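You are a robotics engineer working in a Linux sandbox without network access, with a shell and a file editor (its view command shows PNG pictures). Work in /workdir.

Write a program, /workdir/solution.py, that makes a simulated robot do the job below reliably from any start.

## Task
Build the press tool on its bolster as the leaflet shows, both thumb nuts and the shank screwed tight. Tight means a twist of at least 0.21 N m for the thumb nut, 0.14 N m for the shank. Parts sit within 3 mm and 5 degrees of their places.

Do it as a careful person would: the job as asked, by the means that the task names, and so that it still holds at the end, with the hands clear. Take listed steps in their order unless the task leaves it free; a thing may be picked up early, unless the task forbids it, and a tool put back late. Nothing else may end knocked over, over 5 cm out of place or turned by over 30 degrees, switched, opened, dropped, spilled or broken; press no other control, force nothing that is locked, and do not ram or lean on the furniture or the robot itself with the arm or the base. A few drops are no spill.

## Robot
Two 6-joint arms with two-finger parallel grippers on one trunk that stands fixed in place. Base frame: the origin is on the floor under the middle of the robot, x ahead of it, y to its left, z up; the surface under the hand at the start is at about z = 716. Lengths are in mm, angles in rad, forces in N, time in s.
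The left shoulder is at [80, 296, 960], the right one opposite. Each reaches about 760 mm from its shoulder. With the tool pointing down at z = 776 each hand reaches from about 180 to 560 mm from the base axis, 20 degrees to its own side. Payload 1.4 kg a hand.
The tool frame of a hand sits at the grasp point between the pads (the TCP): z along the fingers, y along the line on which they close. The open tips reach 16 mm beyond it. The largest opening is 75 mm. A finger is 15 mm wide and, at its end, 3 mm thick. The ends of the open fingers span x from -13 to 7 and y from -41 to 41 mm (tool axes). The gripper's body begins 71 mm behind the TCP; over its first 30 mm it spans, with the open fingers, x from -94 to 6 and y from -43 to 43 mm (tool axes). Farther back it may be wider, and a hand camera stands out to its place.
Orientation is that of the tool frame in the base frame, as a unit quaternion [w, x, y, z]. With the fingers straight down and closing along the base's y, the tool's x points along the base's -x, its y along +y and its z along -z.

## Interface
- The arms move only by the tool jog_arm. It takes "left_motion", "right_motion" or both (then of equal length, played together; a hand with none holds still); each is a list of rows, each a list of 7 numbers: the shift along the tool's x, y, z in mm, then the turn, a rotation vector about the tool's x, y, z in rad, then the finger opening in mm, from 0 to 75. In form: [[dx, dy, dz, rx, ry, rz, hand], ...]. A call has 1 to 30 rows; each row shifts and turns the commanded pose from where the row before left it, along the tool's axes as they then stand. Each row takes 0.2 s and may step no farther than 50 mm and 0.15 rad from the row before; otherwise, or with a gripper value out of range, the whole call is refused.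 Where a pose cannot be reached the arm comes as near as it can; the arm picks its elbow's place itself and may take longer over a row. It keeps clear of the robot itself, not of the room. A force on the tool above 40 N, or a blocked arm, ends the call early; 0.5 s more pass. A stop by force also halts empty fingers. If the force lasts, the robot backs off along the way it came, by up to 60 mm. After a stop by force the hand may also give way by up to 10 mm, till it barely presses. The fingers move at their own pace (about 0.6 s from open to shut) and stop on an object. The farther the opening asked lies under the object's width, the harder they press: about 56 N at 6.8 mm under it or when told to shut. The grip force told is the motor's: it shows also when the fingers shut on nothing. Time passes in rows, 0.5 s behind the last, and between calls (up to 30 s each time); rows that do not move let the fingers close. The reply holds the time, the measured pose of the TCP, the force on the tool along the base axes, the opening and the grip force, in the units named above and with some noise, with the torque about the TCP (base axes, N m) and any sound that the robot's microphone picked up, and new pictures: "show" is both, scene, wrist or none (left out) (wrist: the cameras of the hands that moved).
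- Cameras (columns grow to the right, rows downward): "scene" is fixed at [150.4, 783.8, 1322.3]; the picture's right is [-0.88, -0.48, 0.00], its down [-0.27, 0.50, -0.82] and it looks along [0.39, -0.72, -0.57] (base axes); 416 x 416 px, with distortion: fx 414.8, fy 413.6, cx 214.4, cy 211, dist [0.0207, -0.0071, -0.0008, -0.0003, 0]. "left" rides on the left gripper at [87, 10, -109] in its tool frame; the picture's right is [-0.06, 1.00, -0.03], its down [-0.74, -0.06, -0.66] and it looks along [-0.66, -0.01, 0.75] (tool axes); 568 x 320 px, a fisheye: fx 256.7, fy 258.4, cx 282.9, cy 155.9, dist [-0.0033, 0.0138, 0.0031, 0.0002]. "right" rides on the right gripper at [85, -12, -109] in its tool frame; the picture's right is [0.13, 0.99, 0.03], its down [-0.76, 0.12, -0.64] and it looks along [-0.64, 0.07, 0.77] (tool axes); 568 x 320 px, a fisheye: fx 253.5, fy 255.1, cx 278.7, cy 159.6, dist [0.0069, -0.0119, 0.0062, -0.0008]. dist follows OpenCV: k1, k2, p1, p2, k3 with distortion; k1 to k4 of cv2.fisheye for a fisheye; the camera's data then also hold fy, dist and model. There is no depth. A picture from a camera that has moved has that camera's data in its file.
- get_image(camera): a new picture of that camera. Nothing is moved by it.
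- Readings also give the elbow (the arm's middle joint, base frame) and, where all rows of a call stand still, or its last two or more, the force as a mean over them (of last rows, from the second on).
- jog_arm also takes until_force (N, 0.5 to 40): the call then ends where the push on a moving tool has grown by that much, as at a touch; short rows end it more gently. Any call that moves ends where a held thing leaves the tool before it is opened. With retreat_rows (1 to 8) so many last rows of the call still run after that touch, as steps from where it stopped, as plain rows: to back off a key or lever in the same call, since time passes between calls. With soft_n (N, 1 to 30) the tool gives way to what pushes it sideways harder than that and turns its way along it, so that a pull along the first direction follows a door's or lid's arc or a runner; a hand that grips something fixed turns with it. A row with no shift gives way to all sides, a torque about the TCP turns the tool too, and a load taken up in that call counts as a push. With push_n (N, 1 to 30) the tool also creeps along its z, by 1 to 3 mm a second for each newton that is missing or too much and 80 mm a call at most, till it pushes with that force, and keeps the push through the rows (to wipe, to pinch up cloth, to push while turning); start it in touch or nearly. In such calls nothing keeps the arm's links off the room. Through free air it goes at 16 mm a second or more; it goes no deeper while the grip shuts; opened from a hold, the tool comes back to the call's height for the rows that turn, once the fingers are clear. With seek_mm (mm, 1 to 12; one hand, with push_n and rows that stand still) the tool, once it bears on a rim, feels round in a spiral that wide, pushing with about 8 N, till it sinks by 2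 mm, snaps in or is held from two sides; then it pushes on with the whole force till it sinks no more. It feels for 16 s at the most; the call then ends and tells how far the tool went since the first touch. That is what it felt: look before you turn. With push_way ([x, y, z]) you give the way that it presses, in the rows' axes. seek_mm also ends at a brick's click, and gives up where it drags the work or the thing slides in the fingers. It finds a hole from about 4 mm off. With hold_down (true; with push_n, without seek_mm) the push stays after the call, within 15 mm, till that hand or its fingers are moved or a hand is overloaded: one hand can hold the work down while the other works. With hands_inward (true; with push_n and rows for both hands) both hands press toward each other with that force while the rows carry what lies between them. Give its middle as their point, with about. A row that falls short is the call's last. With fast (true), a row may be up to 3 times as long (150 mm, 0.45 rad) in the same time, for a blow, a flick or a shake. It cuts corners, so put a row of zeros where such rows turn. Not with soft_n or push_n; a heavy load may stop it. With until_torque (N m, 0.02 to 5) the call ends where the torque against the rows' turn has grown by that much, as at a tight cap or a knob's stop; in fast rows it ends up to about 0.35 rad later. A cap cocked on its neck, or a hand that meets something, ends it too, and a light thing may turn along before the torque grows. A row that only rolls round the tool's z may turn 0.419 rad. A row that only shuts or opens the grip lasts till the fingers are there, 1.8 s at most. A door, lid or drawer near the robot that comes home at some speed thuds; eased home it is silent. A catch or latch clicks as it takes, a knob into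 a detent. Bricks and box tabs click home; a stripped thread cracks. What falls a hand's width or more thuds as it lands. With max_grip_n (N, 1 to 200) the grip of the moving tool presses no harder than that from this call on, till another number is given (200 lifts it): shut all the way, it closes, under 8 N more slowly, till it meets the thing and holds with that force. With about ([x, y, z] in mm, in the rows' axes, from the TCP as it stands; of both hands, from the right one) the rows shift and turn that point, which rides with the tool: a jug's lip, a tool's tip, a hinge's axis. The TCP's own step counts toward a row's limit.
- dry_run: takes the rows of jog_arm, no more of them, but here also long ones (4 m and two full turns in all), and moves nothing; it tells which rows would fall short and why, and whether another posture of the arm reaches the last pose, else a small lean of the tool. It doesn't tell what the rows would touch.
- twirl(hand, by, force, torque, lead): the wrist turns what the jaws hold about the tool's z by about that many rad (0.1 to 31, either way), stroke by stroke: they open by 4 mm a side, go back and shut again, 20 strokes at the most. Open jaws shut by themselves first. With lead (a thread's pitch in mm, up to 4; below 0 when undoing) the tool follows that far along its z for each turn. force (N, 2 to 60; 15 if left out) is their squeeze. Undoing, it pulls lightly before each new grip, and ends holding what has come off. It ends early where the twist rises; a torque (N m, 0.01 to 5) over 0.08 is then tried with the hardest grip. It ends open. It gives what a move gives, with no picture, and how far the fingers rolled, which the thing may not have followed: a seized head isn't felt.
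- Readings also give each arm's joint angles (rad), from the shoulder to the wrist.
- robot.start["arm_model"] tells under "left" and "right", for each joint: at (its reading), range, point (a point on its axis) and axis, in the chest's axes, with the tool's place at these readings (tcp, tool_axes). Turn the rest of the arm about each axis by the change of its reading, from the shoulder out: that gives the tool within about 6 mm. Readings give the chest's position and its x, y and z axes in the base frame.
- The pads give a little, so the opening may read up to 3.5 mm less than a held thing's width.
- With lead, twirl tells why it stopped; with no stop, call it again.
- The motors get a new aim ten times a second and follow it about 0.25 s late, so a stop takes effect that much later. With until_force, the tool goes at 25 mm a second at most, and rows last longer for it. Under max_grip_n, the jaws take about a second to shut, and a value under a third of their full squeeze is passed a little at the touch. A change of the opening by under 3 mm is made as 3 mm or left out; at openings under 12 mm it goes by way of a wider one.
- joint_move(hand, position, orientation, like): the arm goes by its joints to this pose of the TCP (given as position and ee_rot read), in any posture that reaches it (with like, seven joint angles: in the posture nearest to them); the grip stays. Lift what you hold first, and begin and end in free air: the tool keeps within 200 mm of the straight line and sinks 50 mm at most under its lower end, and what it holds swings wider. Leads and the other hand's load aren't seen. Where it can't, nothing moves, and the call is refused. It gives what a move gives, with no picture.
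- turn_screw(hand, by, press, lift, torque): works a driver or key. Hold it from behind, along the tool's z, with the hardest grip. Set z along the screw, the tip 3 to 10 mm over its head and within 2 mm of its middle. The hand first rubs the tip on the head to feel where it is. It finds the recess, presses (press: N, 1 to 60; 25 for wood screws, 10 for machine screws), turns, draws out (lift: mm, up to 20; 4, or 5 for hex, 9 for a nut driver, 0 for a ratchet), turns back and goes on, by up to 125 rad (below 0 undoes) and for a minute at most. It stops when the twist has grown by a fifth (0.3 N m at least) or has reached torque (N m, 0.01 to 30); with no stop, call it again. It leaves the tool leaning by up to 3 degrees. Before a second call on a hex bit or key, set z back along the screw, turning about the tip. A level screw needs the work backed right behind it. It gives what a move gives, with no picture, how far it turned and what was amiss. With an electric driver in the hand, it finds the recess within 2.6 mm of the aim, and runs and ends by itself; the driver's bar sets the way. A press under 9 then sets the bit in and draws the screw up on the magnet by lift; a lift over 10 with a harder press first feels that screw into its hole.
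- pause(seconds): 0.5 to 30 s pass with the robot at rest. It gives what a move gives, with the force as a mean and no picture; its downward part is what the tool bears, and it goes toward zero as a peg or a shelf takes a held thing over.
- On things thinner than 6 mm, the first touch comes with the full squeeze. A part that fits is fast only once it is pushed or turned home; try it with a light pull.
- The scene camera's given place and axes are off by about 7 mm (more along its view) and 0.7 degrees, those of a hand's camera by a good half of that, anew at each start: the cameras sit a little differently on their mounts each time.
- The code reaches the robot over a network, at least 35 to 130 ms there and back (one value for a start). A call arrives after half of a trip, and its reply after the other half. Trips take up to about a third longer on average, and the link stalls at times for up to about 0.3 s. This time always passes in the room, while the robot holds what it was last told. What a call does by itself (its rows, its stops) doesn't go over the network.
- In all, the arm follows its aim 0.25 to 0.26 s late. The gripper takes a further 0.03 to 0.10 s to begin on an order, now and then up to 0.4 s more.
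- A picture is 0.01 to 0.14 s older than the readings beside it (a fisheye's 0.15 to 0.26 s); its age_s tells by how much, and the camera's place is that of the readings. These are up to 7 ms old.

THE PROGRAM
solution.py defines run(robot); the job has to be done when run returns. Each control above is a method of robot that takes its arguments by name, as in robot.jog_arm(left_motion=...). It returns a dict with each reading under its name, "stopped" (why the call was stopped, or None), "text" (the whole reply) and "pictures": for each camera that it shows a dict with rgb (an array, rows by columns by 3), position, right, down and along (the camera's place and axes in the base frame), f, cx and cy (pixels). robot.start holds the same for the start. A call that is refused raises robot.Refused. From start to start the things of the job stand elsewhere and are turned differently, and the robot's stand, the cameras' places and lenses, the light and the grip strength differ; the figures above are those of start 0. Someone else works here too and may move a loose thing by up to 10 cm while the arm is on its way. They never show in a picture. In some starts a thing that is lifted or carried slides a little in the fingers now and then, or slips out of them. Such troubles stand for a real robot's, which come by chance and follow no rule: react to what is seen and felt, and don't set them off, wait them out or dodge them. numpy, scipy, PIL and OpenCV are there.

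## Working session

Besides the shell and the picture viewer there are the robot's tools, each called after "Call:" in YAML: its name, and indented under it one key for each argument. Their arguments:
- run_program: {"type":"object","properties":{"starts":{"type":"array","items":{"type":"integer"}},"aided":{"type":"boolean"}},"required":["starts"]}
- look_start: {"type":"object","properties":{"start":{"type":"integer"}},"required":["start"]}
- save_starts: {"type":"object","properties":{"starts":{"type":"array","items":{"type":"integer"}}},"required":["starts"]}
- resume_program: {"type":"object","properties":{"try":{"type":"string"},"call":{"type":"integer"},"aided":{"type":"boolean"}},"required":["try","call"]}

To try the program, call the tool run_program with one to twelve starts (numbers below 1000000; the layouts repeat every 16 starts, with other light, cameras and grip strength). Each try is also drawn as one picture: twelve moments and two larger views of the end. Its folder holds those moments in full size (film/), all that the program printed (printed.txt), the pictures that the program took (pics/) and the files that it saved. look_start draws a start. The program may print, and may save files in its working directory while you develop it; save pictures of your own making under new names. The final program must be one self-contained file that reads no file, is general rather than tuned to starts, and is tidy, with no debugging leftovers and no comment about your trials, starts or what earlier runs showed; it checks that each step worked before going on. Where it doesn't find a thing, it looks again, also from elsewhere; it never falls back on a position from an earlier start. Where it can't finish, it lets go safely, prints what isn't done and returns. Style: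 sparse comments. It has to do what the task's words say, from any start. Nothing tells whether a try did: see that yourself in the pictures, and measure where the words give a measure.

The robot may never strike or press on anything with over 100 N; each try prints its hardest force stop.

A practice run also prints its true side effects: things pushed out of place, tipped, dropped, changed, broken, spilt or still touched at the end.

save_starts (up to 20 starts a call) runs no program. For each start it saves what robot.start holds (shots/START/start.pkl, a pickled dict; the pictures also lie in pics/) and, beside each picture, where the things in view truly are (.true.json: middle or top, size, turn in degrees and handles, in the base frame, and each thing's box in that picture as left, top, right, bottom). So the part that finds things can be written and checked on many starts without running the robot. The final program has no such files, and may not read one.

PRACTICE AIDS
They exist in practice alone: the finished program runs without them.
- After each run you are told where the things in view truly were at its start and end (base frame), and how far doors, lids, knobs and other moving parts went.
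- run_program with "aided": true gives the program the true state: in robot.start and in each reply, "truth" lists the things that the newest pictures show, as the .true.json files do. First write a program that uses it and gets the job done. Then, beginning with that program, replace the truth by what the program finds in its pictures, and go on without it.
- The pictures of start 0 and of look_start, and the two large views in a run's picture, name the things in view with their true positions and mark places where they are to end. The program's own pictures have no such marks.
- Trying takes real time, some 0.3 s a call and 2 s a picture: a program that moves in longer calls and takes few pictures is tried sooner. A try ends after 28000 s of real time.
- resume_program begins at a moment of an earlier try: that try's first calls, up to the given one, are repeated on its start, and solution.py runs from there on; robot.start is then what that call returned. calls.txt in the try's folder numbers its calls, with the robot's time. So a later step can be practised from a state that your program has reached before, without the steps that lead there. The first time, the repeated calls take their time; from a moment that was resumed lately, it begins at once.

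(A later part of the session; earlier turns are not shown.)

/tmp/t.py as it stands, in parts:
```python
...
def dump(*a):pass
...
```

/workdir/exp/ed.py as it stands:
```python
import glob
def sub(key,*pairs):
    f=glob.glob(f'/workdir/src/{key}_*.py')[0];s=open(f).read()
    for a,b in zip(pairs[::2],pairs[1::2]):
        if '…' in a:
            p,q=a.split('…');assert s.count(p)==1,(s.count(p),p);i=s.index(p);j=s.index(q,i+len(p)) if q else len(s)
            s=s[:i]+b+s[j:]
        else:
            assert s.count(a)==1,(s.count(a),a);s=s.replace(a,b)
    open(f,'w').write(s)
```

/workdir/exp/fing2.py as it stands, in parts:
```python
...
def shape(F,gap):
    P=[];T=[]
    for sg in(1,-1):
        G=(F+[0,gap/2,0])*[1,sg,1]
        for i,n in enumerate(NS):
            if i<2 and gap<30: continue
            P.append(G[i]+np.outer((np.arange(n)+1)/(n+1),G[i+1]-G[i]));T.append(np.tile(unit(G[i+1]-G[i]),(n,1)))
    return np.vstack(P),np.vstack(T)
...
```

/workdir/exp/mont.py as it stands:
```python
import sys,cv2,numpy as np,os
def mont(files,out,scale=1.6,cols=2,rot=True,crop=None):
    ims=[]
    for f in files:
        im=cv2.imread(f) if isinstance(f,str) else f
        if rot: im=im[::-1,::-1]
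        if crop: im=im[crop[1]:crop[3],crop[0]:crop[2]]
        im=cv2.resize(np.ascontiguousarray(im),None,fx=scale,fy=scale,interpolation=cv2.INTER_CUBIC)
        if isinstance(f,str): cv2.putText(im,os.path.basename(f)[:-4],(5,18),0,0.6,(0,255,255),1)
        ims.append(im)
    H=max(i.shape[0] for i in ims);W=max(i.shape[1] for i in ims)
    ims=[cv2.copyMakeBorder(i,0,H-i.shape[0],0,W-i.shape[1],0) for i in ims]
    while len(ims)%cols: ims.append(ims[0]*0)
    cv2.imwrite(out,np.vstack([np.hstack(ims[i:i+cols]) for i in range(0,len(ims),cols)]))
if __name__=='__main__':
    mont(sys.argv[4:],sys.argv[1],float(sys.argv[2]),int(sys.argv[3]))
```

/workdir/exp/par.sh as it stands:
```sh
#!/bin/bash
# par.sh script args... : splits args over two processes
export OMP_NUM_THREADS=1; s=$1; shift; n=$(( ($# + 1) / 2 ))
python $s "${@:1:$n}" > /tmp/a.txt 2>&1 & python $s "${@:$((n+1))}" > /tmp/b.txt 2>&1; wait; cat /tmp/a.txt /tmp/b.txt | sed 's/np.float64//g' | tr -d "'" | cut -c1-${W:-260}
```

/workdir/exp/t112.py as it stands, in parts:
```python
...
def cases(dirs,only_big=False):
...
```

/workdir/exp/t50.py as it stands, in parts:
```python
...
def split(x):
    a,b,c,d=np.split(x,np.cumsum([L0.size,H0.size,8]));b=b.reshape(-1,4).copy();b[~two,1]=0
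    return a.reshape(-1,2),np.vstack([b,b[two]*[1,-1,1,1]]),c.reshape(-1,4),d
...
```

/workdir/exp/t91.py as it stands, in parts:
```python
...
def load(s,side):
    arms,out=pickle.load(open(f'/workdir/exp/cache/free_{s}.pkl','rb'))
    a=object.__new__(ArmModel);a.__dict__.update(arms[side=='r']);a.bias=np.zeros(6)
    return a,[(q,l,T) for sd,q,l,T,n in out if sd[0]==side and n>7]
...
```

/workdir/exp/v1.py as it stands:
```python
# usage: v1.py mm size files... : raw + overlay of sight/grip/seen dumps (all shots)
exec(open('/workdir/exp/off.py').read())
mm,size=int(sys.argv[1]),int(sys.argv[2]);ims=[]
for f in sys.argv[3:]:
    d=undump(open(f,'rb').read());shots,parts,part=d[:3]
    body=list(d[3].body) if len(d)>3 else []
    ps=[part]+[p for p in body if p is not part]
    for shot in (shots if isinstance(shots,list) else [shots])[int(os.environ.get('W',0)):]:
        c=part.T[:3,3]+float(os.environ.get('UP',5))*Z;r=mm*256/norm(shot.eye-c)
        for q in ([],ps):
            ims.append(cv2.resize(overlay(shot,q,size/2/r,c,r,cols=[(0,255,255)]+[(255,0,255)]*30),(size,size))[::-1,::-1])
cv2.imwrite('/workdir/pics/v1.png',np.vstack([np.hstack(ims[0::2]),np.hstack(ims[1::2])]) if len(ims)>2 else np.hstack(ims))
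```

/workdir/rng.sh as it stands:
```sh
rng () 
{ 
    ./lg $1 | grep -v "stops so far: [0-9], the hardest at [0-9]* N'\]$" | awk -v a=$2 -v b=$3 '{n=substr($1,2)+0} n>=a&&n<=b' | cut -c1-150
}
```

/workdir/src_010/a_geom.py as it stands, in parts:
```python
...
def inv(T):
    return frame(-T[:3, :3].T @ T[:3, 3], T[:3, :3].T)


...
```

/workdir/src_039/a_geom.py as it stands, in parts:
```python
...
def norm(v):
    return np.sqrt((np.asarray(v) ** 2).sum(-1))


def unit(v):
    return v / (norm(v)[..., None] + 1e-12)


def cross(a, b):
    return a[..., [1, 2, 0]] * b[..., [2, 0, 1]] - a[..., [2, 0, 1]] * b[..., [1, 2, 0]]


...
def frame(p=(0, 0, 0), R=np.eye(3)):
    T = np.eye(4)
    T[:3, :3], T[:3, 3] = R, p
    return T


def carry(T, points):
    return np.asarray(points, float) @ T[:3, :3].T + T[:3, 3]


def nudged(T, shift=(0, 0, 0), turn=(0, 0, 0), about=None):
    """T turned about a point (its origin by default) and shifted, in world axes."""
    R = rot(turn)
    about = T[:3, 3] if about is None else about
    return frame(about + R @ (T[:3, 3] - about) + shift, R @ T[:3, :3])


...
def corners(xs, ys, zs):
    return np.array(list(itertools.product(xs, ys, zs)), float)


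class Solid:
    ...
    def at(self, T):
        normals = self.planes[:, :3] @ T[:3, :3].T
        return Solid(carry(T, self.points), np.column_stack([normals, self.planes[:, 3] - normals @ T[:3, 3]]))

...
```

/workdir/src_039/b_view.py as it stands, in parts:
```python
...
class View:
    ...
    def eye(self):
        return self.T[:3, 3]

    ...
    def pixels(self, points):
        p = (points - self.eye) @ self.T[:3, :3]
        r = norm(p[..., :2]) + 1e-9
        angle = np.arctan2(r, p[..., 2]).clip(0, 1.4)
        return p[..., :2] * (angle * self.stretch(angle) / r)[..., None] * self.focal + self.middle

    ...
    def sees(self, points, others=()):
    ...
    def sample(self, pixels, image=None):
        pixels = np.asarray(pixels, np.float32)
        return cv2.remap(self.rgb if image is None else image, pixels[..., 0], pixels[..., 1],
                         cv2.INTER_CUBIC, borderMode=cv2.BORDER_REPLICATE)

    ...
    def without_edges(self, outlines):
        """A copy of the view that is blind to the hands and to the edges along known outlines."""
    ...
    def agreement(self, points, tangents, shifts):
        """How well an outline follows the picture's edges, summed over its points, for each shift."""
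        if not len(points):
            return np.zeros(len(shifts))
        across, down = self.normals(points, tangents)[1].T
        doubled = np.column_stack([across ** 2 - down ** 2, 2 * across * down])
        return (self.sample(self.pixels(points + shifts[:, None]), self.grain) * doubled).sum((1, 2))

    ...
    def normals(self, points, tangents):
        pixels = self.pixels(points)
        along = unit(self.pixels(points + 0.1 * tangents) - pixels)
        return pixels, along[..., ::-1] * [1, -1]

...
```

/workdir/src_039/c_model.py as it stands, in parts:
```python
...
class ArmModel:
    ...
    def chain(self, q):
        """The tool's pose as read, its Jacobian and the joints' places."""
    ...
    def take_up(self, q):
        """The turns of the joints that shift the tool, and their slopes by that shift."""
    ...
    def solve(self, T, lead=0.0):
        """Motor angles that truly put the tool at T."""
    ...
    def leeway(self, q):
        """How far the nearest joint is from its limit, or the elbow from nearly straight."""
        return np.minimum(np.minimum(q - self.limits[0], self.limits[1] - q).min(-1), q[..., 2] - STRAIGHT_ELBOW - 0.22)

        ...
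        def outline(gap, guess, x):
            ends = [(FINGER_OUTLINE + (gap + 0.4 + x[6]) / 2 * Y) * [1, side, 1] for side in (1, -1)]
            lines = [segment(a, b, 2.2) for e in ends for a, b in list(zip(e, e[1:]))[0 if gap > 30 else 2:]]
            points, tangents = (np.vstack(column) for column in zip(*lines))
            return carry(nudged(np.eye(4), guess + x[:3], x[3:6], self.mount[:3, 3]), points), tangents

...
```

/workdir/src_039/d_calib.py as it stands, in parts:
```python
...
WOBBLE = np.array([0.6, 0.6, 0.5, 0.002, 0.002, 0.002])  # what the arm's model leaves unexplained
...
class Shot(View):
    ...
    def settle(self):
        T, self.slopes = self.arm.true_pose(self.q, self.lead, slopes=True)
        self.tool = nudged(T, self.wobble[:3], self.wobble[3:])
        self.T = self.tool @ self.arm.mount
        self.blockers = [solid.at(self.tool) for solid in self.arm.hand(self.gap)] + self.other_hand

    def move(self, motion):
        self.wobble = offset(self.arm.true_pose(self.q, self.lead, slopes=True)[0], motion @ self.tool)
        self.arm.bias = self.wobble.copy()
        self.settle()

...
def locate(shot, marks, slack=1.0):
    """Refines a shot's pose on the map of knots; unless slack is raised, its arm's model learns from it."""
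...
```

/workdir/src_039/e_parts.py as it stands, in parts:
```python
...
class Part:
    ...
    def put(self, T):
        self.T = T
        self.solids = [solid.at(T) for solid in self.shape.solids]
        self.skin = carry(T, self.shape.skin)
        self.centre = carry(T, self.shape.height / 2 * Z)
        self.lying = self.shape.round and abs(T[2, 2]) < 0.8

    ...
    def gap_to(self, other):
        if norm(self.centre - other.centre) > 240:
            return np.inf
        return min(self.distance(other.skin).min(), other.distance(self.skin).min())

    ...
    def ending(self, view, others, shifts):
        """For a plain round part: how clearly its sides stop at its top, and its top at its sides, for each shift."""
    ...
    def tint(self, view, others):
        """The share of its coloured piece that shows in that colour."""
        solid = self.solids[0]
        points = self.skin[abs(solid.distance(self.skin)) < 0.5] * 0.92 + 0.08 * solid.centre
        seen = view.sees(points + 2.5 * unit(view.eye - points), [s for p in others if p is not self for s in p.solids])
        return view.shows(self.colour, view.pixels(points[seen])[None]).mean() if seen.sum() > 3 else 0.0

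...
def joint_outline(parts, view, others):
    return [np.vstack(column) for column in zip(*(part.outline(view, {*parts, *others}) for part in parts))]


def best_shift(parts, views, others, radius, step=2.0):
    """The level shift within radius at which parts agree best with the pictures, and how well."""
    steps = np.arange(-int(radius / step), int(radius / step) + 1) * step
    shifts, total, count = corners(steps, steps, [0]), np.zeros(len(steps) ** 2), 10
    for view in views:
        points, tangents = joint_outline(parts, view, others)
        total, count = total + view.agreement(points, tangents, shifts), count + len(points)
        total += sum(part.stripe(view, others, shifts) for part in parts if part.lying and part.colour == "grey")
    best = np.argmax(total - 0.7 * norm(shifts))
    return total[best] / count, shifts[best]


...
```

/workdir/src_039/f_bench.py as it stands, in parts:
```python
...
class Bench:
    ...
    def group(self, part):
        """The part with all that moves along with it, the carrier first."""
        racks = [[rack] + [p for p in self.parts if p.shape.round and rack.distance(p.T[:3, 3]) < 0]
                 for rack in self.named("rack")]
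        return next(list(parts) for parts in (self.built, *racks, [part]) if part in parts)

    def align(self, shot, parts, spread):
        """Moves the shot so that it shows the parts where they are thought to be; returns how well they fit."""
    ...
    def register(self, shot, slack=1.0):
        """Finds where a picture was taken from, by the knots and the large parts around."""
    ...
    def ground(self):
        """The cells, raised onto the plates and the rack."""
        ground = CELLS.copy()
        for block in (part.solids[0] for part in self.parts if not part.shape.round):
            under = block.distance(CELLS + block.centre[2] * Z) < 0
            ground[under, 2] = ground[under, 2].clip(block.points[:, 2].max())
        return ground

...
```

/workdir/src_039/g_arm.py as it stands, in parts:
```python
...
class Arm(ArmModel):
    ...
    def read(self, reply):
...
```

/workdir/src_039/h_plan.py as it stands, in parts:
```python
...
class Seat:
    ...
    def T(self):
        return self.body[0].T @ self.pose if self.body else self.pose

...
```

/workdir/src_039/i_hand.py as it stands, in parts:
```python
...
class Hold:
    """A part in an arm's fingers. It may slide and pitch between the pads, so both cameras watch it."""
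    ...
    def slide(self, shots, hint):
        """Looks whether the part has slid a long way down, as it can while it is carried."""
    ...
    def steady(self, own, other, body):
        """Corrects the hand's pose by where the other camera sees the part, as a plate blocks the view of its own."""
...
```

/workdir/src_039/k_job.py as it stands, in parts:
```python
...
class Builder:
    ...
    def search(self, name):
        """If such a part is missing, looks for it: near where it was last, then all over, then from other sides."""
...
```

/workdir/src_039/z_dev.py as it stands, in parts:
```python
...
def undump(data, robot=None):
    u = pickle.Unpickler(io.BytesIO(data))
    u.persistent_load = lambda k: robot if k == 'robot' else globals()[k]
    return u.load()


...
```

View /workdir/pics/v1.png

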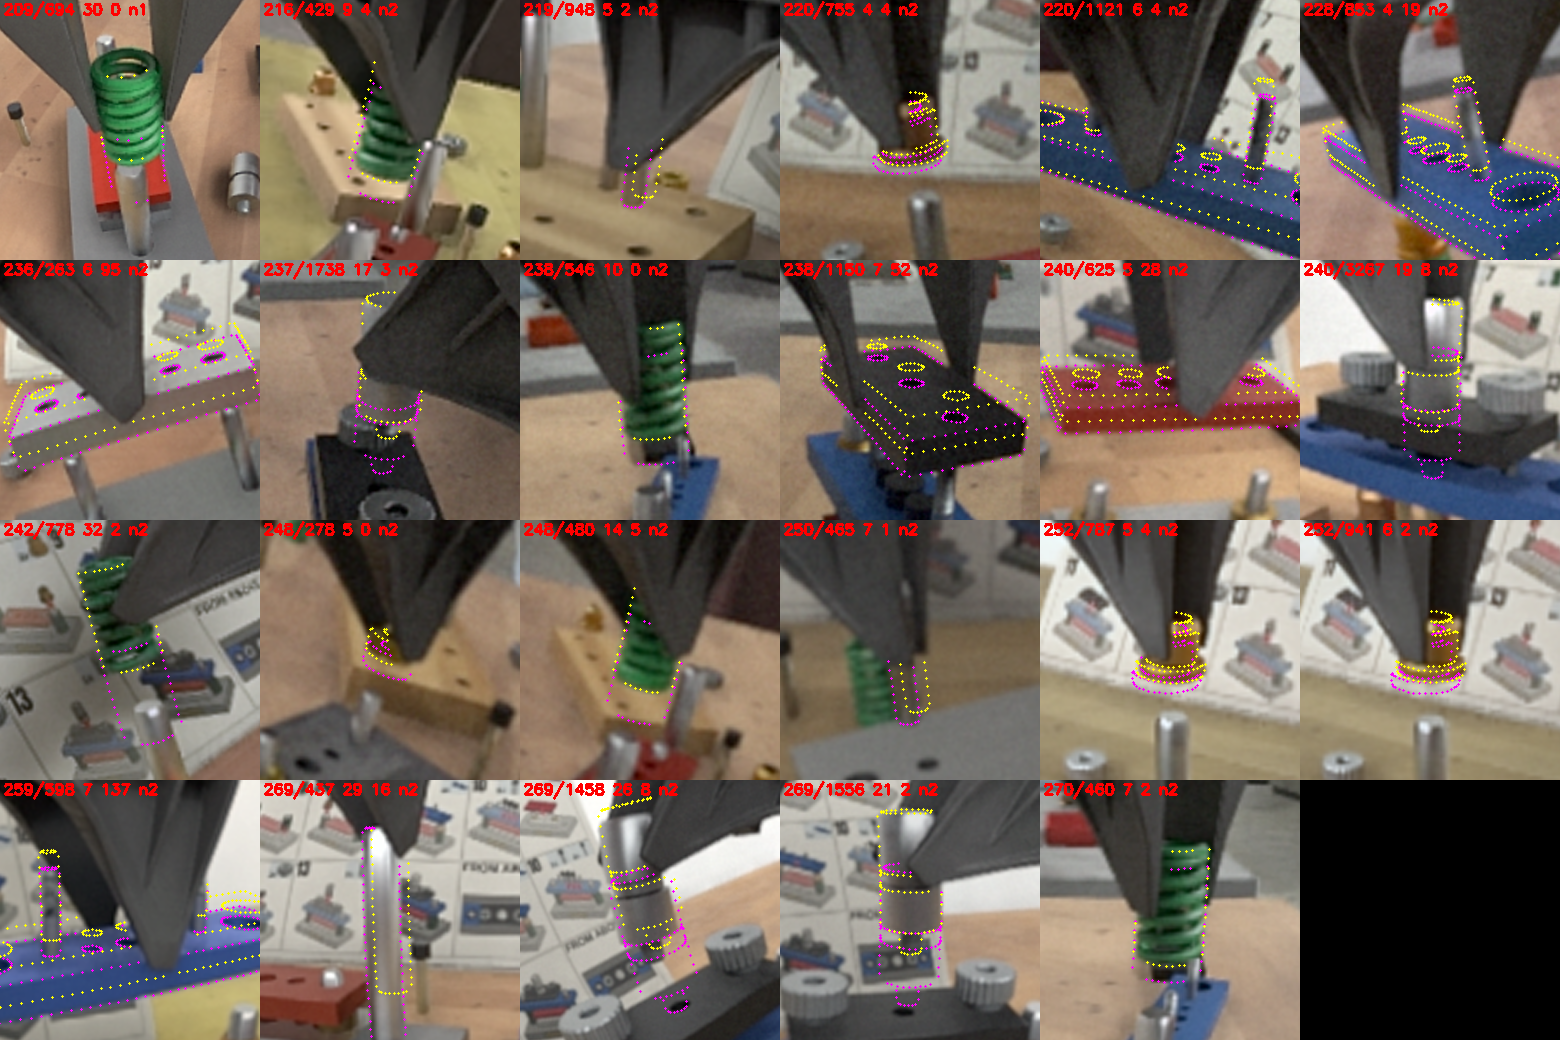

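```bash
cd /workdir/exp; export OMP_NUM_THREADS=1; cat > t113.py <<'EOF'
exec(open('/workdir/exp/t112.py').read().split('if __name')[0])
res=[]
for tag,hint,drop,margin,shots,parts,part,seat,was in cases(sys.argv[1:]):
    if not part.shape.round: continue
    tool=shots[0].tool;others=[p for p in parts if p is not part]
    near=[p for p in others if p.gap_to(part) < 60]
    plains = [shot.without_edges([p.outline(shot, others) for p in near]) for shot in shots]
    drops, down = np.arange(-22, 36), tool[:3, :3] @ (-tool[2, :3] * [1, 0, 1])
    shifts = np.outer(np.arange(-3, 4), cross(down, tool[:3, 1]))
    shifts=(shifts[:,None]+np.outer([0,-1,1],tool[:3,1])).reshape(-1,3)
    A=np.zeros((2,3,len(drops),len(shifts)),np.float32);C=np.zeros((2,3,len(drops)),np.float32)
    for k,d in enumerate(drops):
        q=part.at(nudged(part.T,d*down))
        for i,view in enumerate(plains):
            P,t=q.outline(view,others)
            C[i,2,k]=q.tint(view,others)
            A[i,2,k]=q.ending(view,others,shifts)
            if not len(P): continue
            w=norm(cross(t,unit(P-view.eye)))
            ac,dn=view.normals(P,t)[1].T;db=np.column_stack([ac**2-dn**2,2*ac*dn])
            g=(view.sample(view.pixels(P+shifts[:,None]),view.grain)*db).sum(2)
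            A[i,0,k]=g.sum(1);A[i,1,k]=g@w;C[i,0,k]=len(P);C[i,1,k]=w.sum()
    res.append((tag,part.name,len(shots),hint,drop,A,C))
pickle.dump(res,open(f'/tmp/t113_{sys.argv[1]}.pkl','wb'))
EOF
rm -f /tmp/t113_*; time ./par.sh t113.py $(ls -d ../runs/03[589]_start*/ | xargs -n1 basename | grep -v -E "250|241")
```

```text
real	1m23.670s
user	2m36.106s
sys	0m4.476s
```

```bash
cd /workdir/exp; export OMP_NUM_THREADS=1; cat > t114.py <<'EOF'
import pickle,glob,numpy as np,itertools,collections
R=sum((pickle.load(open(f,'rb')) for f in glob.glob('/tmp/t113_*')),[])
D=np.arange(-22,36);print(len(R),sum(r[2]==1 for r in R))
def prof(r,wt,c,tint,end,ys,joint):
    A,C=r[5],r[6];A=A if ys else A[...,::3]
    m=A[:,wt]-c*C[:,wt,:,None]+end*A[:,2]
    m=m.sum(0).max(1) if joint else m.max(2).sum(0)
    return m+tint*C[:,2].sum(0)*(r[1] in('spring','thin punch','thick punch'))
for cfg in [(0,.15,0,0,0,0),(1,.15,0,0,0,0),(1,.15,0,0,1,0),(1,.15,0,0,1,1),(1,.25,0,0,1,1),(1,.25,20,0,1,1),(1,.25,40,0,1,1),(1,.25,40,1,1,1),(1,.25,40,0,1,0),(1,.2,40,0,0,0),(1,.2,40,0,0,1),(1,.15,40,0,1,1)]:
    F=[];T=collections.defaultdict(list)
    for r in R:
        m=prof(r,*cfg)
        g=m[D>=5].max()-m[(D>=-2)&(D<4)].max()
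        if r[0]=='269/437': real=g;continue
        F.append((g,r[0],r[1],D[D>=5][m[D>=5].argmax()]))
        for s in (8,18): T[r[1]].append(m[abs(D)<=2].max()-m[(D>=-2-s)&(D<4-s)].max())
    F.sort(reverse=True)
    print(cfg,'false>6:',sum(f[0]>6 for f in F),[f'{f[2][:3]}{f[3]}:{f[0]:.0f}' for f in F[:5]],'real %.0f'%real,'found',' '.join(f'{k[:5]}{np.mean(np.array(v)>6):.2f}' for k,v in T.items()))
EOF
python t114.py | tr -d "'"
```

```text
468 2
(0, 0.15, 0, 0, 0, 0) false>6: 5 [sha19:11, sha20:9, sha16:8, spr14:7, bus5:7] real 20 found dowel0.84 space0.81 pilla0.91 sprin0.78 bush0.99 thin 0.91 thick0.98 thumb0.95 shank0.81
(1, 0.15, 0, 0, 0, 0) false>6: 2 [sha19:8, spr14:6, bus5:5, sha5:4, spr7:3] real 18 found dowel0.71 space0.78 pilla0.85 sprin0.65 bush0.99 thin 0.90 thick1.00 thumb0.95 shank0.76
(1, 0.15, 0, 0, 1, 0) false>6: 1 [sha19:7, spr14:5, bus5:4, sha5:3, spr7:3] real 17 found dowel0.72 space0.75 pilla0.84 sprin0.64 bush0.99 thin 0.90 thick0.98 thumb0.93 shank0.79
(1, 0.15, 0, 0, 1, 1) false>6: 0 [sha5:6, sha19:4, spr35:4, spr6:3, bus5:3] real 18 found dowel0.69 space0.71 pilla0.92 sprin0.68 bush0.99 thin 0.94 thick0.98 thumb0.94 shank0.82
(1, 0.25, 0, 0, 1, 1) false>6: 0 [sha5:6, spr6:3, bus5:2, sha19:2, sha15:2] real 16 found dowel0.59 space0.70 pilla0.92 sprin0.64 bush0.99 thin 0.93 thick0.98 thumb0.90 shank0.79
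(1, 0.25, 20, 0, 1, 1) false>6: 0 [sha5:6, bus5:2, sha19:2, sha15:2, spa5:2] real 16 found dowel0.59 space0.70 pilla0.92 sprin0.82 bush0.99 thin 0.94 thick1.00 thumb0.90 shank0.79
(1, 0.25, 40, 0, 1, 1) false>6: 0 [sha5:6, bus5:2, sha19:2, sha15:2, spa5:2] real 16 found dowel0.59 space0.70 pilla0.92 sprin0.88 bush0.99 thin 0.90 thick0.98 thumb0.90 shank0.79
(1, 0.25, 40, 1, 1, 1) false>6: 3 [dow35:12, dow35:12, dow35:8, pil34:6, sha5:6] real 16 found dowel0.58 space0.70 pilla0.91 sprin0.88 bush0.99 thin 0.90 thick0.98 thumb0.90 shank0.79
(1, 0.25, 40, 0, 1, 0) false>6: 0 [sha19:5, sha5:3, bus5:3, sha15:2, spa5:2] real 15 found dowel0.62 space0.74 pilla0.81 sprin0.87 bush0.99 thin 0.87 thick0.97 thumb0.89 shank0.73
(1, 0.2, 40, 0, 0, 0) false>6: 1 [sha19:7, bus5:5, sha5:4, sha15:2, spa5:2] real 17 found dowel0.64 space0.75 pilla0.84 sprin0.88 bush0.99 thin 0.87 thick0.97 thumb0.95 shank0.73
(1, 0.2, 40, 0, 0, 1) false>6: 0 [sha5:4, sha19:4, bus5:3, sha15:2, spa5:2] real 17 found dowel0.66 space0.73 pilla0.94 sprin0.89 bush0.99 thin 0.90 thick0.98 thumb0.94 shank0.77
(1, 0.15, 40, 0, 1, 1) false>6: 0 [sha5:6, sha19:4, bus5:3, spa5:3, sha15:2] real 18 found dowel0.69 space0.71 pilla0.92 sprin0.91 bush0.99 thin 0.90 thick1.00 thumb0.94 shank0.82
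```

```bash
cd /workdir/exp; cat > t115.py <<'EOF'
import re,glob,collections,numpy as np
D=collections.defaultdict(list)
for f in sorted(glob.glob('../runs/03[589]_*/log.txt')):
    s=f.split('start')[1][:3];last=None;name=None
    if s in('250',): continue
    for l in open(f):
        if ' track ' in l: last=float(l.split()[-1])
        m=re.search(r'PECK ([a-z ]+) \d',l)
        if m and float(l.split()[-1])<-2: D[m.group(1)].append((last,s+'/'+l[1:].split()[0],float(l.split()[-1])))
for k,v in D.items():
    v.sort();print(k,len(v),'med',v[len(v)//2][0],' '.join(f'{a}:{b}' for a,b,c in v[:6]),'| deepest',sorted(c for a,b,c in v)[:4])
EOF
python t115.py
```

```text
dowel 57 med 0.8 0.56:240/103 0.57:245/154 0.59:263/113 0.65:236/204 0.67:257/105 0.68:227/115 | deepest [-6.66, -6.55, -6.07, -6.05]
die plate 28 med 0.87 0.57:244/194 0.58:240/223 0.64:242/260 0.65:224/214 0.72:259/210 0.76:227/212 | deepest [-18.21, -12.74, -10.99, -10.19]
spacer 57 med 0.79 0.5:248/312 0.62:248/287 0.64:238/315 0.65:228/261 0.66:235/331 0.69:270/258 | deepest [-10.67, -9.95, -9.83, -9.83]
stripper plate 28 med 0.93 0.56:263/353 0.6:231/342 0.62:248/354 0.63:242/582 0.64:227/374 0.7:238/417 | deepest [-15.71, -15.4, -13.91, -10.79]
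pillar 56 med 0.79 0.58:228/450 0.61:245/481 0.63:238/470 0.65:244/386 0.65:261/402 0.66:245/531 | deepest [-11.89, -11.6, -10.53, -9.89]
spring 55 med 0.72 0.48:248/492 0.5:238/557 0.51:240/868 0.51:261/503 0.53:259/488 0.56:242/828 | deepest [-15.6, -12.5, -12.28, -11.46]
bush 59 med 0.64 0.45:237/691 0.46:252/881 0.5:252/798 0.51:263/586 0.52:240/1003 0.52:257/554 | deepest [-14.35, -12.42, -12.3, -11.43]
punch plate 105 med 0.78 0.42:240/1924 0.44:240/2170 0.45:224/1068 0.45:224/1134 0.45:240/1722 0.45:240/1834 | deepest [-15.85, -15.32, -15.26, -13.42]
thin punch 60 med 0.84 0.65:244/876 0.68:256/852 0.7:238/1057 0.71:265/747 0.72:227/808 0.72:240/2230 | deepest [-12.93, -11.93, -10.74, -9.85]
thick punch 29 med 0.86 0.55:235/842 0.73:257/935 0.77:246/894 0.79:224/1265 0.79:248/911 0.8:261/864 | deepest [-15.31, -11.3, -10.05, -9.93]
head plate 75 med 0.89 0.66:227/891 0.67:242/1460 0.68:228/1527 0.69:246/966 0.71:224/1325 0.75:248/1048 | deepest [-17.39, -14.14, -13.74, -12.59]
thumb nut 56 med 0.78 0.61:237/1453 0.63:227/1075 0.65:228/1779 0.65:270/917 0.66:255/1038 0.66:261/1106 | deepest [-6.21, -5.68, -5.5, -5.5]
shank 29 med 0.72 0.42:248/1475 0.45:269/1470 0.46:237/1756 0.49:269/1565 0.57:256/1407 0.64:236/1860 | deepest [-9.73, -9.51, -5.99, -4.83]
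```

```bash
cd /workdir/exp; export OMP_NUM_THREADS=1; cat > e87.py <<'EOF'
from ed import sub
sub('b','''    def agreement(self, points, tangents, shifts):''','''    def agreement(self, points, tangents, shifts, weights=1.0):''',
'''np.column_stack([across ** 2 - down ** 2, 2 * across * down])
        return (self.sample(self.pixels(points + shifts''','''(np.array([across ** 2 - down ** 2, 2 * across * down]) * weights).T
        return (self.sample(self.pixels(points + shifts''')
sub('i','''        self.spin = np.eye(4)

''','''        self.spin, self.slid = np.eye(4), 0

''','''    def slide(self, shots, hint):…    def steady(''','''    def slide(self, shots, hint, most):
        """Looks whether the part has slid a long way down, as it can while it is carried, or only seemed to."""
        part, tool = self.part, shots[0].tool
        part.put(tool @ self.arm.grasp)
        others = [p for p in self.bench.parts if p is not part]
        near = [p for p in others if p.gap_to(part) < 60]
        plains = [shot.without_edges([p.outline(shot, others) for p in near]) for shot in shots]
        drops, down = np.arange(-2 - self.slid, most), tool[:3, :3] @ (-tool[2, :3] * [1, 0, 1])
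        shifts = corners(range(-3, 4), (-1, 0, 1), [0]) @ np.array([cross(down, tool[:3, 1]), tool[:3, 1], down])
        likely = (abs(drops) < 4) | (abs(drops - hint) < 2) | (drops + self.slid < 4)
        merits = np.outer(7.0 * likely, np.ones(len(shifts)))
        for (k, drop), view in itertools.product(enumerate(drops), plains):
            lowered = part.at(nudged(part.T, drop * down))
            points, tangents = lowered.outline(view, others)
            lengths = norm(cross(tangents, unit(points - view.eye)))
            merits[k] += view.agreement(points, tangents, shifts, lengths) - 0.2 * lengths.sum()
            merits[k] += 40 * lowered.tint(view, others)
        drop = drops[merits.max(1).argmax()]
        note("  slide", hint, drop, merits[abs(drops) >= 4].max() - merits[abs(drops) < 4].max())
        if abs(drop) >= 4:
            self.arm.grasp, self.slid = inv(tool) @ nudged(part.T, drop * down), max(0, self.slid + drop)

''','''        if clear:
            self.slide(shots, hint)
''','''        if clear or self.slid >= 4:
            self.slide(shots, hint, 36 if clear else 4)
''',''' * (part.colour not in ("grey", "gold"))''','')
sub('e','''        """The share of its coloured piece that shows in that colour."""
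''','''        """The share of its coloured piece that shows in that colour, unless it is bare metal."""
        if self.colour in ("grey", "gold"):
            return 0.0
''')
EOF
python e87.py; grep -n "tint(" ../src/*.py | cut -c1-100; cat > t116.py <<'EOF'
exec(open('/workdir/exp/t112.py').read().split('if __name')[0])
L=[];n=0
def note(*a):L.append(a)
for tag,hint,drop,margin,shots,parts,part,seat,was in cases(sys.argv[1:]):
    h=Hold(types.SimpleNamespace(parts=parts),shots[0].arm);h.slide(shots,hint,36);n+=1
    if L[-1][2]>=4: print(tag,part.name,hint,drop,'->',L[-1][2],round(L[-1][3],1))
print(n)
EOF
time ./par.sh t116.py $(ls -d ../runs/03[4589]_start*/ | xargs -n1 basename | grep -v -E "250|241"); cd ..; . ./rng.sh; rng 039_start259 1487 1524 | grep -v -E "trim|reach" | cut -c1-120; cd exp; UP=25 python v1.py 60 380 ../runs/039_start259/{1495,1524,1552}_seen.pkl
```

```text
../src/e_parts.py:146:    def tint(self, view, others):
../src/i_hand.py:68:            merits[k] += 40 * lowered.tint(view, others)
../src/i_hand.py:260:        merits[k] += 15 * part.tint(view, bench.parts)
228/853 punch plate 5.49 4 -> 4 17.9
236/263 die plate 0.0 6 -> 5 71.6
395
238/1150 head plate 0.0 7 -> 7 35.4
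240/625 stripper plate 0.0 5 -> 4 27.3
259/598 punch plate 0.0 7 -> 7 123.4
269/437 pillar 0.0 29 -> 29 9.7
269/1458 shank 0.0 26 -> 4 0.3
437
[1487 2139] look 4 [1.5 0.6 1.3 -3.1 11.4 0.7]
[1487 2139] align 5 [0.3 0 0.7 0.6 0.5 -0.1] 0.84
[1487 2139] align 20 [0.2 0.1 0.2 -0.4 0.3 -2.6] 0.80
[1487 2139] align 20 [0.1 0.1 -0.1 2.3 -0.2 0.1] 0.76
[1487 2139] base [0 0] [-0.3 0.1 0 -1.2 -0.2 -0.3] 0.84
[1487 2139] align 1 [0 -0.1 0.1 0 0 -0.3] 0.98
[1487 2139] align 1 [-0.1 0.1 0 -1.1 0 0.3] 0.77
[1487 2139] SEEN shank 0.00 -0.50 [0 0.5] 43.56 29.73 0.43 [0.4 0.3 -0.7] 0.68
[1487 2139] SWEEP 12 right 0.21
[1487 2139] route 0.00 -49.77 11.28
[1487 2139] route 20.00 -29.77 21.10
[1489 2145] route 0.00 -17.98 12.38
[1489 2145] route 20.00 2.02 14.57
[1489 2145] route 40.00 22.02 27.00
[1492 2151] look 0 [0 0 0 0 0 0]
[1492 2151] align 5 [0.7 1.4 0.3 -0.5 0.2 -2.1] 0.39
[1492 2151] !! coarse 0.59 [4 4 0]
[1492 2151] align 5 [0.8 -0.9 6.7 11.4 -4.1 -2.1] 0.58
[1492 2151] !! again [-7.4 -3.4 -13.4 -5.7 2.1 1.1]
[1494 2153] look 0 [-4.4 -2.1 -6.7 -11.4 4.1 2.1]
[1494 2153] align 5 [-0.3 0.9 2.8 -2.2 -0.9 -6.5] 0.43
[1494 2153] !! coarse 0.51 [-4 -8 0]
[1494 2153] align 5 [1.5 0.1 0.5 0 22.1 -2.9] 0.56
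[1494 2153] !! again [-5.6 8 -20 -4.7 -8.6 5.7]
[1495 2154] align 20 [0.1 0 0.5 0.4 0.7 -1.1] 0.46
[1495 2154] base [2 -1] [0.3 0.9 0 -0.1 -0.1 0.6] 0.87
[1495 2154] align 1 [0 0.1 -0.1 -0.1 -0.2 0] 0.86
[1495 2154] SEEN shank 5.04 0.00 [0 0] 2.46 2.17 0.20 [-0.5 -0.2 0.1] 0.37
[1512 2180] STROKE 0.08 [-12.7 -6.3 1.3 -2.3 27.1 59.9] 0.10 23.40 13.30
[1522 2192] look 0 [-3.6 4.9 -10.3 -9.8 -17.7 12.5]
[1522 2192] align 6 [0.1 0.2 -1.6 0.9 7 17.7] 0.42
[1522 2192] !! coarse 0.45 [0 -8 0]
[1522 2192] align 6 [0.6 -0.6 1.4 -14.9 3.8 7.2] 0.48
[1522 2192] !! again [-7.9 21 -20.2 2 -14.2 -6.4]
[1524 2193] look 1 [-4.6 12.3 -10.4 1.6 -27.3 -13.7]
[1524 2193] align 6 [0.1 1.9 -0.1 -8.3 0.8 -2] 0.52
[1524 2193] !! coarse 0.56 [0 0 0]
[1524 2193] align 6 [0.2 0 0.7 -2.4 1 0.3] 0.52
[1524 2193] align 20 [0.2 0 -0.2 -1.5 -1.8 -3.3] 0.42
[1524 2193] base [-1 -4] [0.4 -0.7 -0.1 0.1 0.3 -9] 0.61
[1524 2193] align 1 [0 0 -0.1 -0.1 0.2 -0.4] 0.61
[1524 2193] SEEN shank -0.25 1.00 [0 0] 7.80 4.54 0.11 [-0.4 -0.1 1.1] 0.39
[1524 2193] TROUBLE the shank is not where it was 
[1524 2193] route 0.00 -8.74 10.36
[1524 2193] route 20.00 11.26 27.00
real	1m37.986s
user	2m58.197s
sys	0m5.890s
```

View /workdir/pics/v1.png

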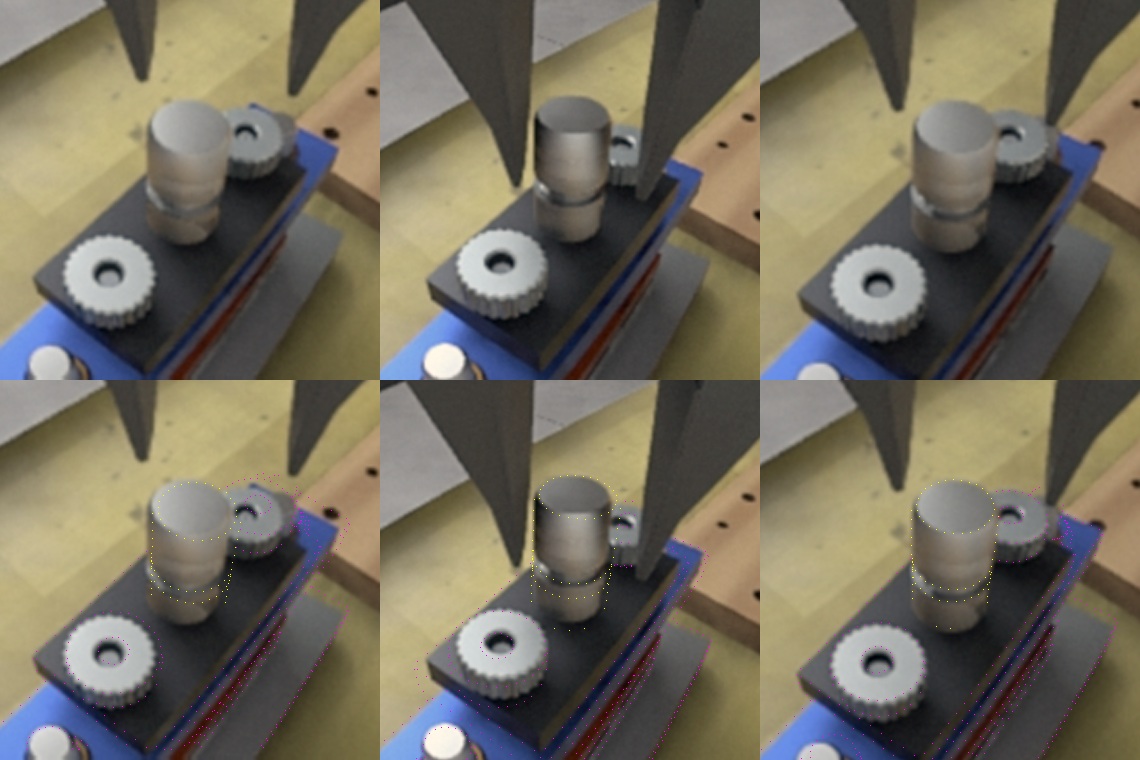

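```bash
cd /workdir/exp; export OMP_NUM_THREADS=1; cat > t117.py <<'EOF'
exec(open('/workdir/exp/off.py').read())
rng=np.random.default_rng(1)
def reg(self,shot,mode):
    near = [p for p in self.parts if p not in (shot.arm.held, shot.arm.partner.held) and norm(p.centre - shot.eye) < 400 and shot.sees(p.skin).mean() > 0.15]
    near.sort(key=lambda p: norm(p.centre - shot.tool[:3, 3]))
    large=[p for p in near if not p.shape.round];known=[p for p in near if not p.shape.round or p in self.built]
    if not large: return
    if mode==0:
        if self.align(shot, large, WOBBLE*2) < 0.6:
            merit, shift = best_shift(large, [shot], self.parts, 16)
            if merit > 0.25:
                shot.move(frame(-shift));self.align(shot, large, 4 * WOBBLE)
    elif mode in(1,2,3):
        merit, shift = best_shift(near if mode==3 else known, [shot], self.parts, 12, 1 if mode>1 else 2)
        if merit > 0.25: shot.move(frame(-shift))
        self.align(shot, known, 3 * WOBBLE)
    elif mode==4:
        P,t=joint_outline(known,shot,self.parts)
        S=corners(range(-12,13,1),range(-12,13,1),(-4,0,4))
        a=shot.agreement(P,t,S)-1.5*norm(S);shot.move(frame(-S[a.argmax()]))
        self.align(shot, known, 3 * WOBBLE)
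res=[]
for d in sys.argv[1:]:
    fs=sorted(glob.glob(f'/workdir/runs/{d}/*_seen.pkl')+glob.glob(f'/workdir/runs/{d}/*_sight.pkl'))
    for f in fs[3::9]:
        shots,parts,part,seat=undump(open(f,'rb').read())
        b=object.__new__(Bench);b.parts=parts;b.built=sorted(seat.body,key=lambda p:p.name!='bolster')
        shot=shots[rng.integers(len(shots))];ref=shot.tool;w=shot.wobble.copy()
        if len(joint_outline(b.built,shot,parts)[0])<60: continue
        e=rng.normal(size=6)*[3,3,2,.007,.007,.005];r=[]
        for mode in range(5):
            shot.wobble=w+e;shot.settle();t=time.time();reg(b,shot,mode);t=time.time()-t
            b.align(shot,b.built,1.5*WOBBLE);b.align(shot,seat.body[:1],WOBBLE)
            r+=[norm(carry(shot.tool@inv(ref),seat.T[:3,3])-seat.T[:3,3]),t]
        res.append(r)
R=np.array(res);print(len(R),'>1.5',(R[:,::2]>1.5).sum(0),'>3',(R[:,::2]>3).sum(0),'med',np.median(R[:,::2],0),'t',R[:,1::2].mean(0))
EOF
time ./par.sh t117.py $(ls -d ../runs/039_start*/ | xargs -n1 basename)
```

```text
65 >1.5 [6 2 1 1 1] >3 [3 1 1 0 1] med [0.16 0.06 0.07 0.06 0.07] t [0.06 0.09 0.11 0.13 0.27]
63 >1.5 [3 1 1 1 1] >3 [3 0 0 0 0] med [0.1  0.07 0.07 0.09 0.07] t [0.05 0.09 0.11 0.12 0.26]
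real	1m7.258s
user	1m54.238s
sys	0m11.931s
```

```bash
cd /workdir/exp; export OMP_NUM_THREADS=1; cat > e88.py <<'EOF'
from ed import sub
sub('f','''        """Finds where a picture was taken from…    def ground(''','''        """Finds where a picture was taken from, by the knots and the parts around."""
        few = locate(shot, self.marks, slack) < 6
        note("  look", few, shot.wobble * [1, 1, 1, 1e3, 1e3, 1e3])
        near = [p for p in self.parts if (few or not p.shape.round) and p not in (shot.arm.held, shot.arm.partner.held)
                and norm(p.centre - shot.eye) < 400 and shot.sees(p.skin).mean() > 0.15]
        near.sort(key=lambda p: norm(p.centre - shot.tool[:3, 3]))
        firm = [p for p in near if not p.shape.round or p in self.built]
        if firm and few:
            (here, _), (there, shift) = (best_shift(near, [shot], self.parts, radius, 1, 40) for radius in (0, 14))
            if there > max(0.25, here + 0.1):
                note("!! coarse", here, there, shift)
                shot.move(frame(-shift))
        if firm:
            self.align(shot, firm, WOBBLE * (2.5 if few else 1))
        return shot

''')
sub('e','''def best_shift(parts, views, others, radius, step=2.0):
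    """The level shift within radius at which parts agree best with the pictures, and how well."""''','''def best_shift(parts, views, others, radius, step=2.0, count=10):
    """The level shift within radius at which parts agree best with the pictures, and how well.

    count blank points are added to the outline, so that a short one counts for less.
    """''','''    shifts, total, count = corners(steps, steps, [0]), np.zeros(len(steps) ** 2), 10
''','''    shifts, total = corners(steps, steps, [0]), np.zeros(len(steps) ** 2)
''')
EOF
python e88.py; python - <<'EOF'
s=open('t117.py').read()
s=s.replace("    elif mode==4:\n","    elif mode==4: self.marks=0;self.register(shot)\n    elif 0:\n").replace("rng=np.random.default_rng(1)","rng=np.random.default_rng(2);locate=lambda *a:0").replace("fs[3::9]","fs[1::6]").replace("for mode in range(5)","for mode in (0,3,4)").replace("<60: continue","<20: continue").replace("e=rng.normal(size=6)*","e=float(os.environ['K'])*rng.normal(size=6)*")
open('t117.py','w').write(s)
EOF
for K in 1 0.2; do K=$K ./par.sh t117.py $(ls -d ../runs/039_start*/ | xargs -n1 basename); done
```

```text
101 >1.5 [9 5 8] >3 [6 0 2] med [0.11 0.08 0.08] t [0.06 0.15 0.18]
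95 >1.5 [12  4  3] >3 [7 3 2] med [0.14 0.1  0.11] t [0.06 0.13 0.17]
101 >1.5 [0 1 1] >3 [0 0 0] med [0.06 0.07 0.06] t [0.03 0.15 0.18]
95 >1.5 [0 0 0] >3 [0 0 0] med [0.07 0.07 0.07] t [0.03 0.14 0.17]
```

```bash
cd /workdir; python exp/st.py 039 | cut -c1-200; grep -h -E "TROUBLE|!! (held|again|refused|jog|joint)" runs/039_*/log.txt | sed 's/^\[[0-9 ]*\] //' | cut -c1-48 | sed 's/\[.*//' | sort | uniq -c | sort -rn | head -20; grep -H -B3 -E "TROUBLE" runs/039_start{259,266}/log.txt | cut -c15-170 | head -14;  grep -B3 -E "TROUBLE" runs/039_start269/log.txt | cut -c1-200 | head -15
```

```text
dowel  P 11111111111111111111 F 22211222221222222222 h -1.0 1.0 e [15.4  15.78 16.53] 20.78 sh [0.29 0.33 0.47]
die pl P 1111111111 F 1001110010 h 0.0 0.0 e [133.37 167.29 172.43] 178.18 sh [0.71 0.81 0.81]
spacer P 11111111111111111111 F 00000000000000000000 h -0.5 0.5 e [36.09 37.04 37.18] 43.06 sh [0.47 0.55 0.55]
stripp P 1111111111 F 1100100111 h -0.5 0.0 e [228.58 233.43 234.88] 247.1 sh [0.56 0.72 0.88]
pillar P 11111121111111111111 F 01111100010011011101 h -1.5 1.5 e [15.83 16.7  16.85] 26.36 sh [0.42 0.42 0.45]
spring P 11111111111111111111 F 11110100110001011100 h -1.0 2.0 e [44.07 46.62 46.76] 52.61 sh [0.37 0.38 0.51]
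bush   P 11111111111111111111 F 00000100001000001010 h -1.0 0.0 e [78.32 78.64 88.04] 93.84 sh [0.41 0.45 0.5 ]
punch  P 4943224235 F 0100011111 h -0.5 0.0 e [289.82 315.15 318.61] 339.3 sh [0.55 0.66 0.69]
thin p P 11111111111111111111 F 11100211110000111101 h 0.0 0.5 e [32.23 32.3  34.08] 43.42 sh [0.   0.   0.63]
thick  P 1112111111 F 0101111111 h 0.0 0.5 e [50.94 51.7  52.27] 54.07 sh [0.51 0.54 0.68]
head p P 2223442252 F 0111000111 h -0.5 0.5 e [182.09 184.52 192.54] 202.31 sh [0.75 0.78 0.81]
thumb  P 11111111211211111111 F 01110000000000100010 h -1.5 1.5 e [44.78 45.84 50.47] 59.71 sh [0.53 0.58 0.61]
shank  P 11111111112 F 00010001000 h -1.0 1.0 e [-2.06 17.86 39.94] 53.9 sh [0.4  0.45 0.56]
arrival [ 3.3  7.  11.3 14.2] [(14, '269', '203'), (14, '261', '91'), (14, '256', '155'), (15, '256', '99'), (16, '257', '141'), (16, '266', '148')]
     19 !! again 
      4 !! held up 
      3 TROUBLE the shank is not where it was 
      2 !! jog_arm None 
      1 TROUBLE the stripper plate is not where it was 
      1 TROUBLE the right arm was stopped: stopped in ro
      1 TROUBLE the right arm was stopped: out of reach 
      1 TROUBLE the right arm cannot reach that far 
      1 TROUBLE the bush is not where it was 
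      1 !! joint_move None 
      1 !! jog_arm stopped in row 5 (right hand): the he
259/log.txt-[766 1108]   track [0. 0.] 0 [ 0.  -0.  -0.  -3.7 -0.2 -2.3] 0.90
259/log.txt-[766 1108]   SIGHT [ 0.2 -0.5 14.5] [-0.   5.6  1.7]
259/log.txt-[767 1112]   lower 0.00 [-2.7  0.9 21.9] [6.3 2.4 2.8] [13.  10.3 -2.4]
259/log.txt:[767 1112] TROUBLE the right arm cannot reach that far 

259/log.txt-[1524 2193]   base [-1. -4.] [ 0.4 -0.7 -0.1  0.1  0.3 -9. ] 0.61
259/log.txt-[1524 2193]   align 1 [-0.   0.  -0.1 -0.1  0.2 -0.4] 0.61
259/log.txt-[1524 2193] SEEN shank -0.25 1.00 [0. 0.] 7.80 4.54 0.11 [-0.4 -0.1  1.1] 0.39
259/log.txt:[1524 2193] TROUBLE the shank is not where it was 

266/log.txt-[596 861]   align 1 [-0.3 -0.3  0.1 -0.9 -0.4  0.1] 0.82
266/log.txt-[596 861]   was [332.7 271.1  11.6]
266/log.txt-[596 861]   confirm [3.6 3.1 0. ] 0.09 0.03
266/log.txt:[596 861] TROUBLE the bush is not where it was 
[345 513]   align 2 [ 0.   0.  -0.1 -0.1 -1.4 -0.2] 0.56
[345 513]   was [ 426.4 -280.5    4.9]
[345 513]   confirm [12.  12.4 -8.7] 0.24 0.15
[345 513] TROUBLE the stripper plate is not where it was 
--
[774 1149]   track [0. 0.] 0 [-0.   0.1 -0.  -0.4  0.  -0. ] 0.46
[774 1149]   way 3.73 [(array([ 575., -107.,    0.]), np.int64(1), -6, np.float64(0.0)), (array([455., -90.,  47.]), np.int64(1), -6, np.float64(1.73))]
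[775 1151] !! jog_arm stopped in row 5 (right hand): the held thing left the tool; the commanded pose is now the measured one ['stopped in row 5 (right hand): the held thing left the tool; the command
[775 1151] TROUBLE the right arm was stopped: stopped in row 5 (right hand): the held thing left the tool; the commanded pose is now the measured one 
--
[1046 1544] PECK head plate 2 [ 0.  -0.2] [-0.5 -0.3 -5.4] [-0.6 -0.8] -5.17
[1047 1546]   lower 0.00 [-0.1 -2.5  0.7] [-2.4 -0.9 -4.6] [-4.2 -3.3 -1.6]
[1048 1547] !! jog_arm None ['right hand out of reach, approached as far as the arm can: row 2 (row 2: the arm would meet the other arm; short by 4.0 mm and 0.017 rad)']
[1048 1547] TROUBLE the right arm was stopped: out of reach 
--
```

```bash
cd /workdir; . ./rng.sh; rng 039_start259 745 800 | grep -E "SIGHT|PECK|lower|TROUBLE|way|steady|SEEN" | cut -c1-150; cd exp; cat > /tmp/t.py <<'EOF'
exec(open('/workdir/exp/off.py').read())
shots,parts,part,seat=undump(open('/workdir/runs/039_start259/0766_sight.pkl','rb').read())
a=shots[0].arm;print(a.q,a.error[8],a.error[0],a.take_up(a.q)[0],a.leeway(a.q),a.bias)
for dz in range(4,-20,-3):
    try:
        q=a.solve(nudged(a.pose,dz*Z));print(dz,((q-a.q)*1e3).round(),a.take_up(q)[0],a.chain(q)[0][:3,3]-a.chain(a.q)[0][:3,3])
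    except Trouble: print(dz,'fail')
EOF
python /tmp/t.py
```

```text
[754 1092] steady [0 0 0] [0 0.2 0 -0.4 0 -0.2] 0.90 55 272
[754 1092] SIGHT [-1 0.9 22.8] [-7.3 -7.9 -0.7]
[766 1108] steady [0 0 0] [0.1 0.2 0 -0.4 0.7 -0.2] 0.87 92 254
[766 1108] SIGHT [0.2 -0.5 14.5] [0 5.6 1.7]
[767 1112] lower 0.00 [-2.7 0.9 21.9] [6.3 2.4 2.8] [13 10.3 -2.4]
[767 1112] TROUBLE the right arm cannot reach that far 
[769 1116] way 4.73 [(array([462., -16., 84]), np.int64(1), 0, np.float64(0.0)), (array([375., -369., 0]), np.int64(1), 0, np.float64(0.01)), (array([
[779 1136] lower 0.00 [1 -0.6 1.1] [-2 -2.1 -2.3] [1.4 0.4 1.1]
[780 1137] lower 0.00 [1 0.5 1.1] [-1.6 -0.8 0.7] [0.4 0.1 0.8]
[781 1139] lower 4.00 [-1.9 1.3 -0.3] [-1.4 6.2 1.7] [-6.1 1.1 6.4]
[784 1143] way 2.72 [(array([373., -368., 0]), np.int64(1), 12, np.float64(0.16)), (array([462., -15., 69]), np.int64(1), 12, np.float64(0.56))]
[797 1158] way 2.56 [(array([373., -368., 0]), np.int64(1), 12, np.float64(0.0)), (array([462., -15., 69]), np.int64(1), 12, np.float64(0.56))]
[ 0.71  1.27  0.4   1.48  1.63 -0.87] [ 4.39  2.43 -0.46 -0.    0.    0.  ] [-0.01  0.    0.01  0.02 -0.04 -0.04] [-0.    0.09 -0.17  0.08  0.   -0.  ] -0.05948436314089864 [-1.09  1.19 -1.29  0.    0.01  0.  ]
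4 fail
1 fail
-2 [ -2. -35.  73. -47.   0.  -1.] [-0.    0.08 -0.16  0.08  0.   -0.  ] [ 1.03 -0.71 -0.9 ]
-5 [ -2. -43. 101. -67.   0.  -1.] [-0.    0.07 -0.14  0.07  0.   -0.  ] [ 0.81 -0.85 -3.97]
-8 [ -2. -48. 124. -84.   0.  -1.] [-0.    0.07 -0.13  0.06  0.   -0.  ] [ 0.67 -0.93 -7.01]
-11 [  -2.  -52.  143. -100.    0.   -1.] [-0.    0.06 -0.12  0.06  0.   -0.  ] [  0.58  -0.97 -10.03]
-14 [  -2.  -54.  160. -114.    0.   -1.] [-0.    0.06 -0.11  0.06  0.   -0.  ] [  0.5   -0.99 -13.05]
-17 [  -2.  -56.  175. -127.    0.   -1.] [-0.    0.06 -0.11  0.05  0.   -0.  ] [  0.45  -1.   -16.06]
```

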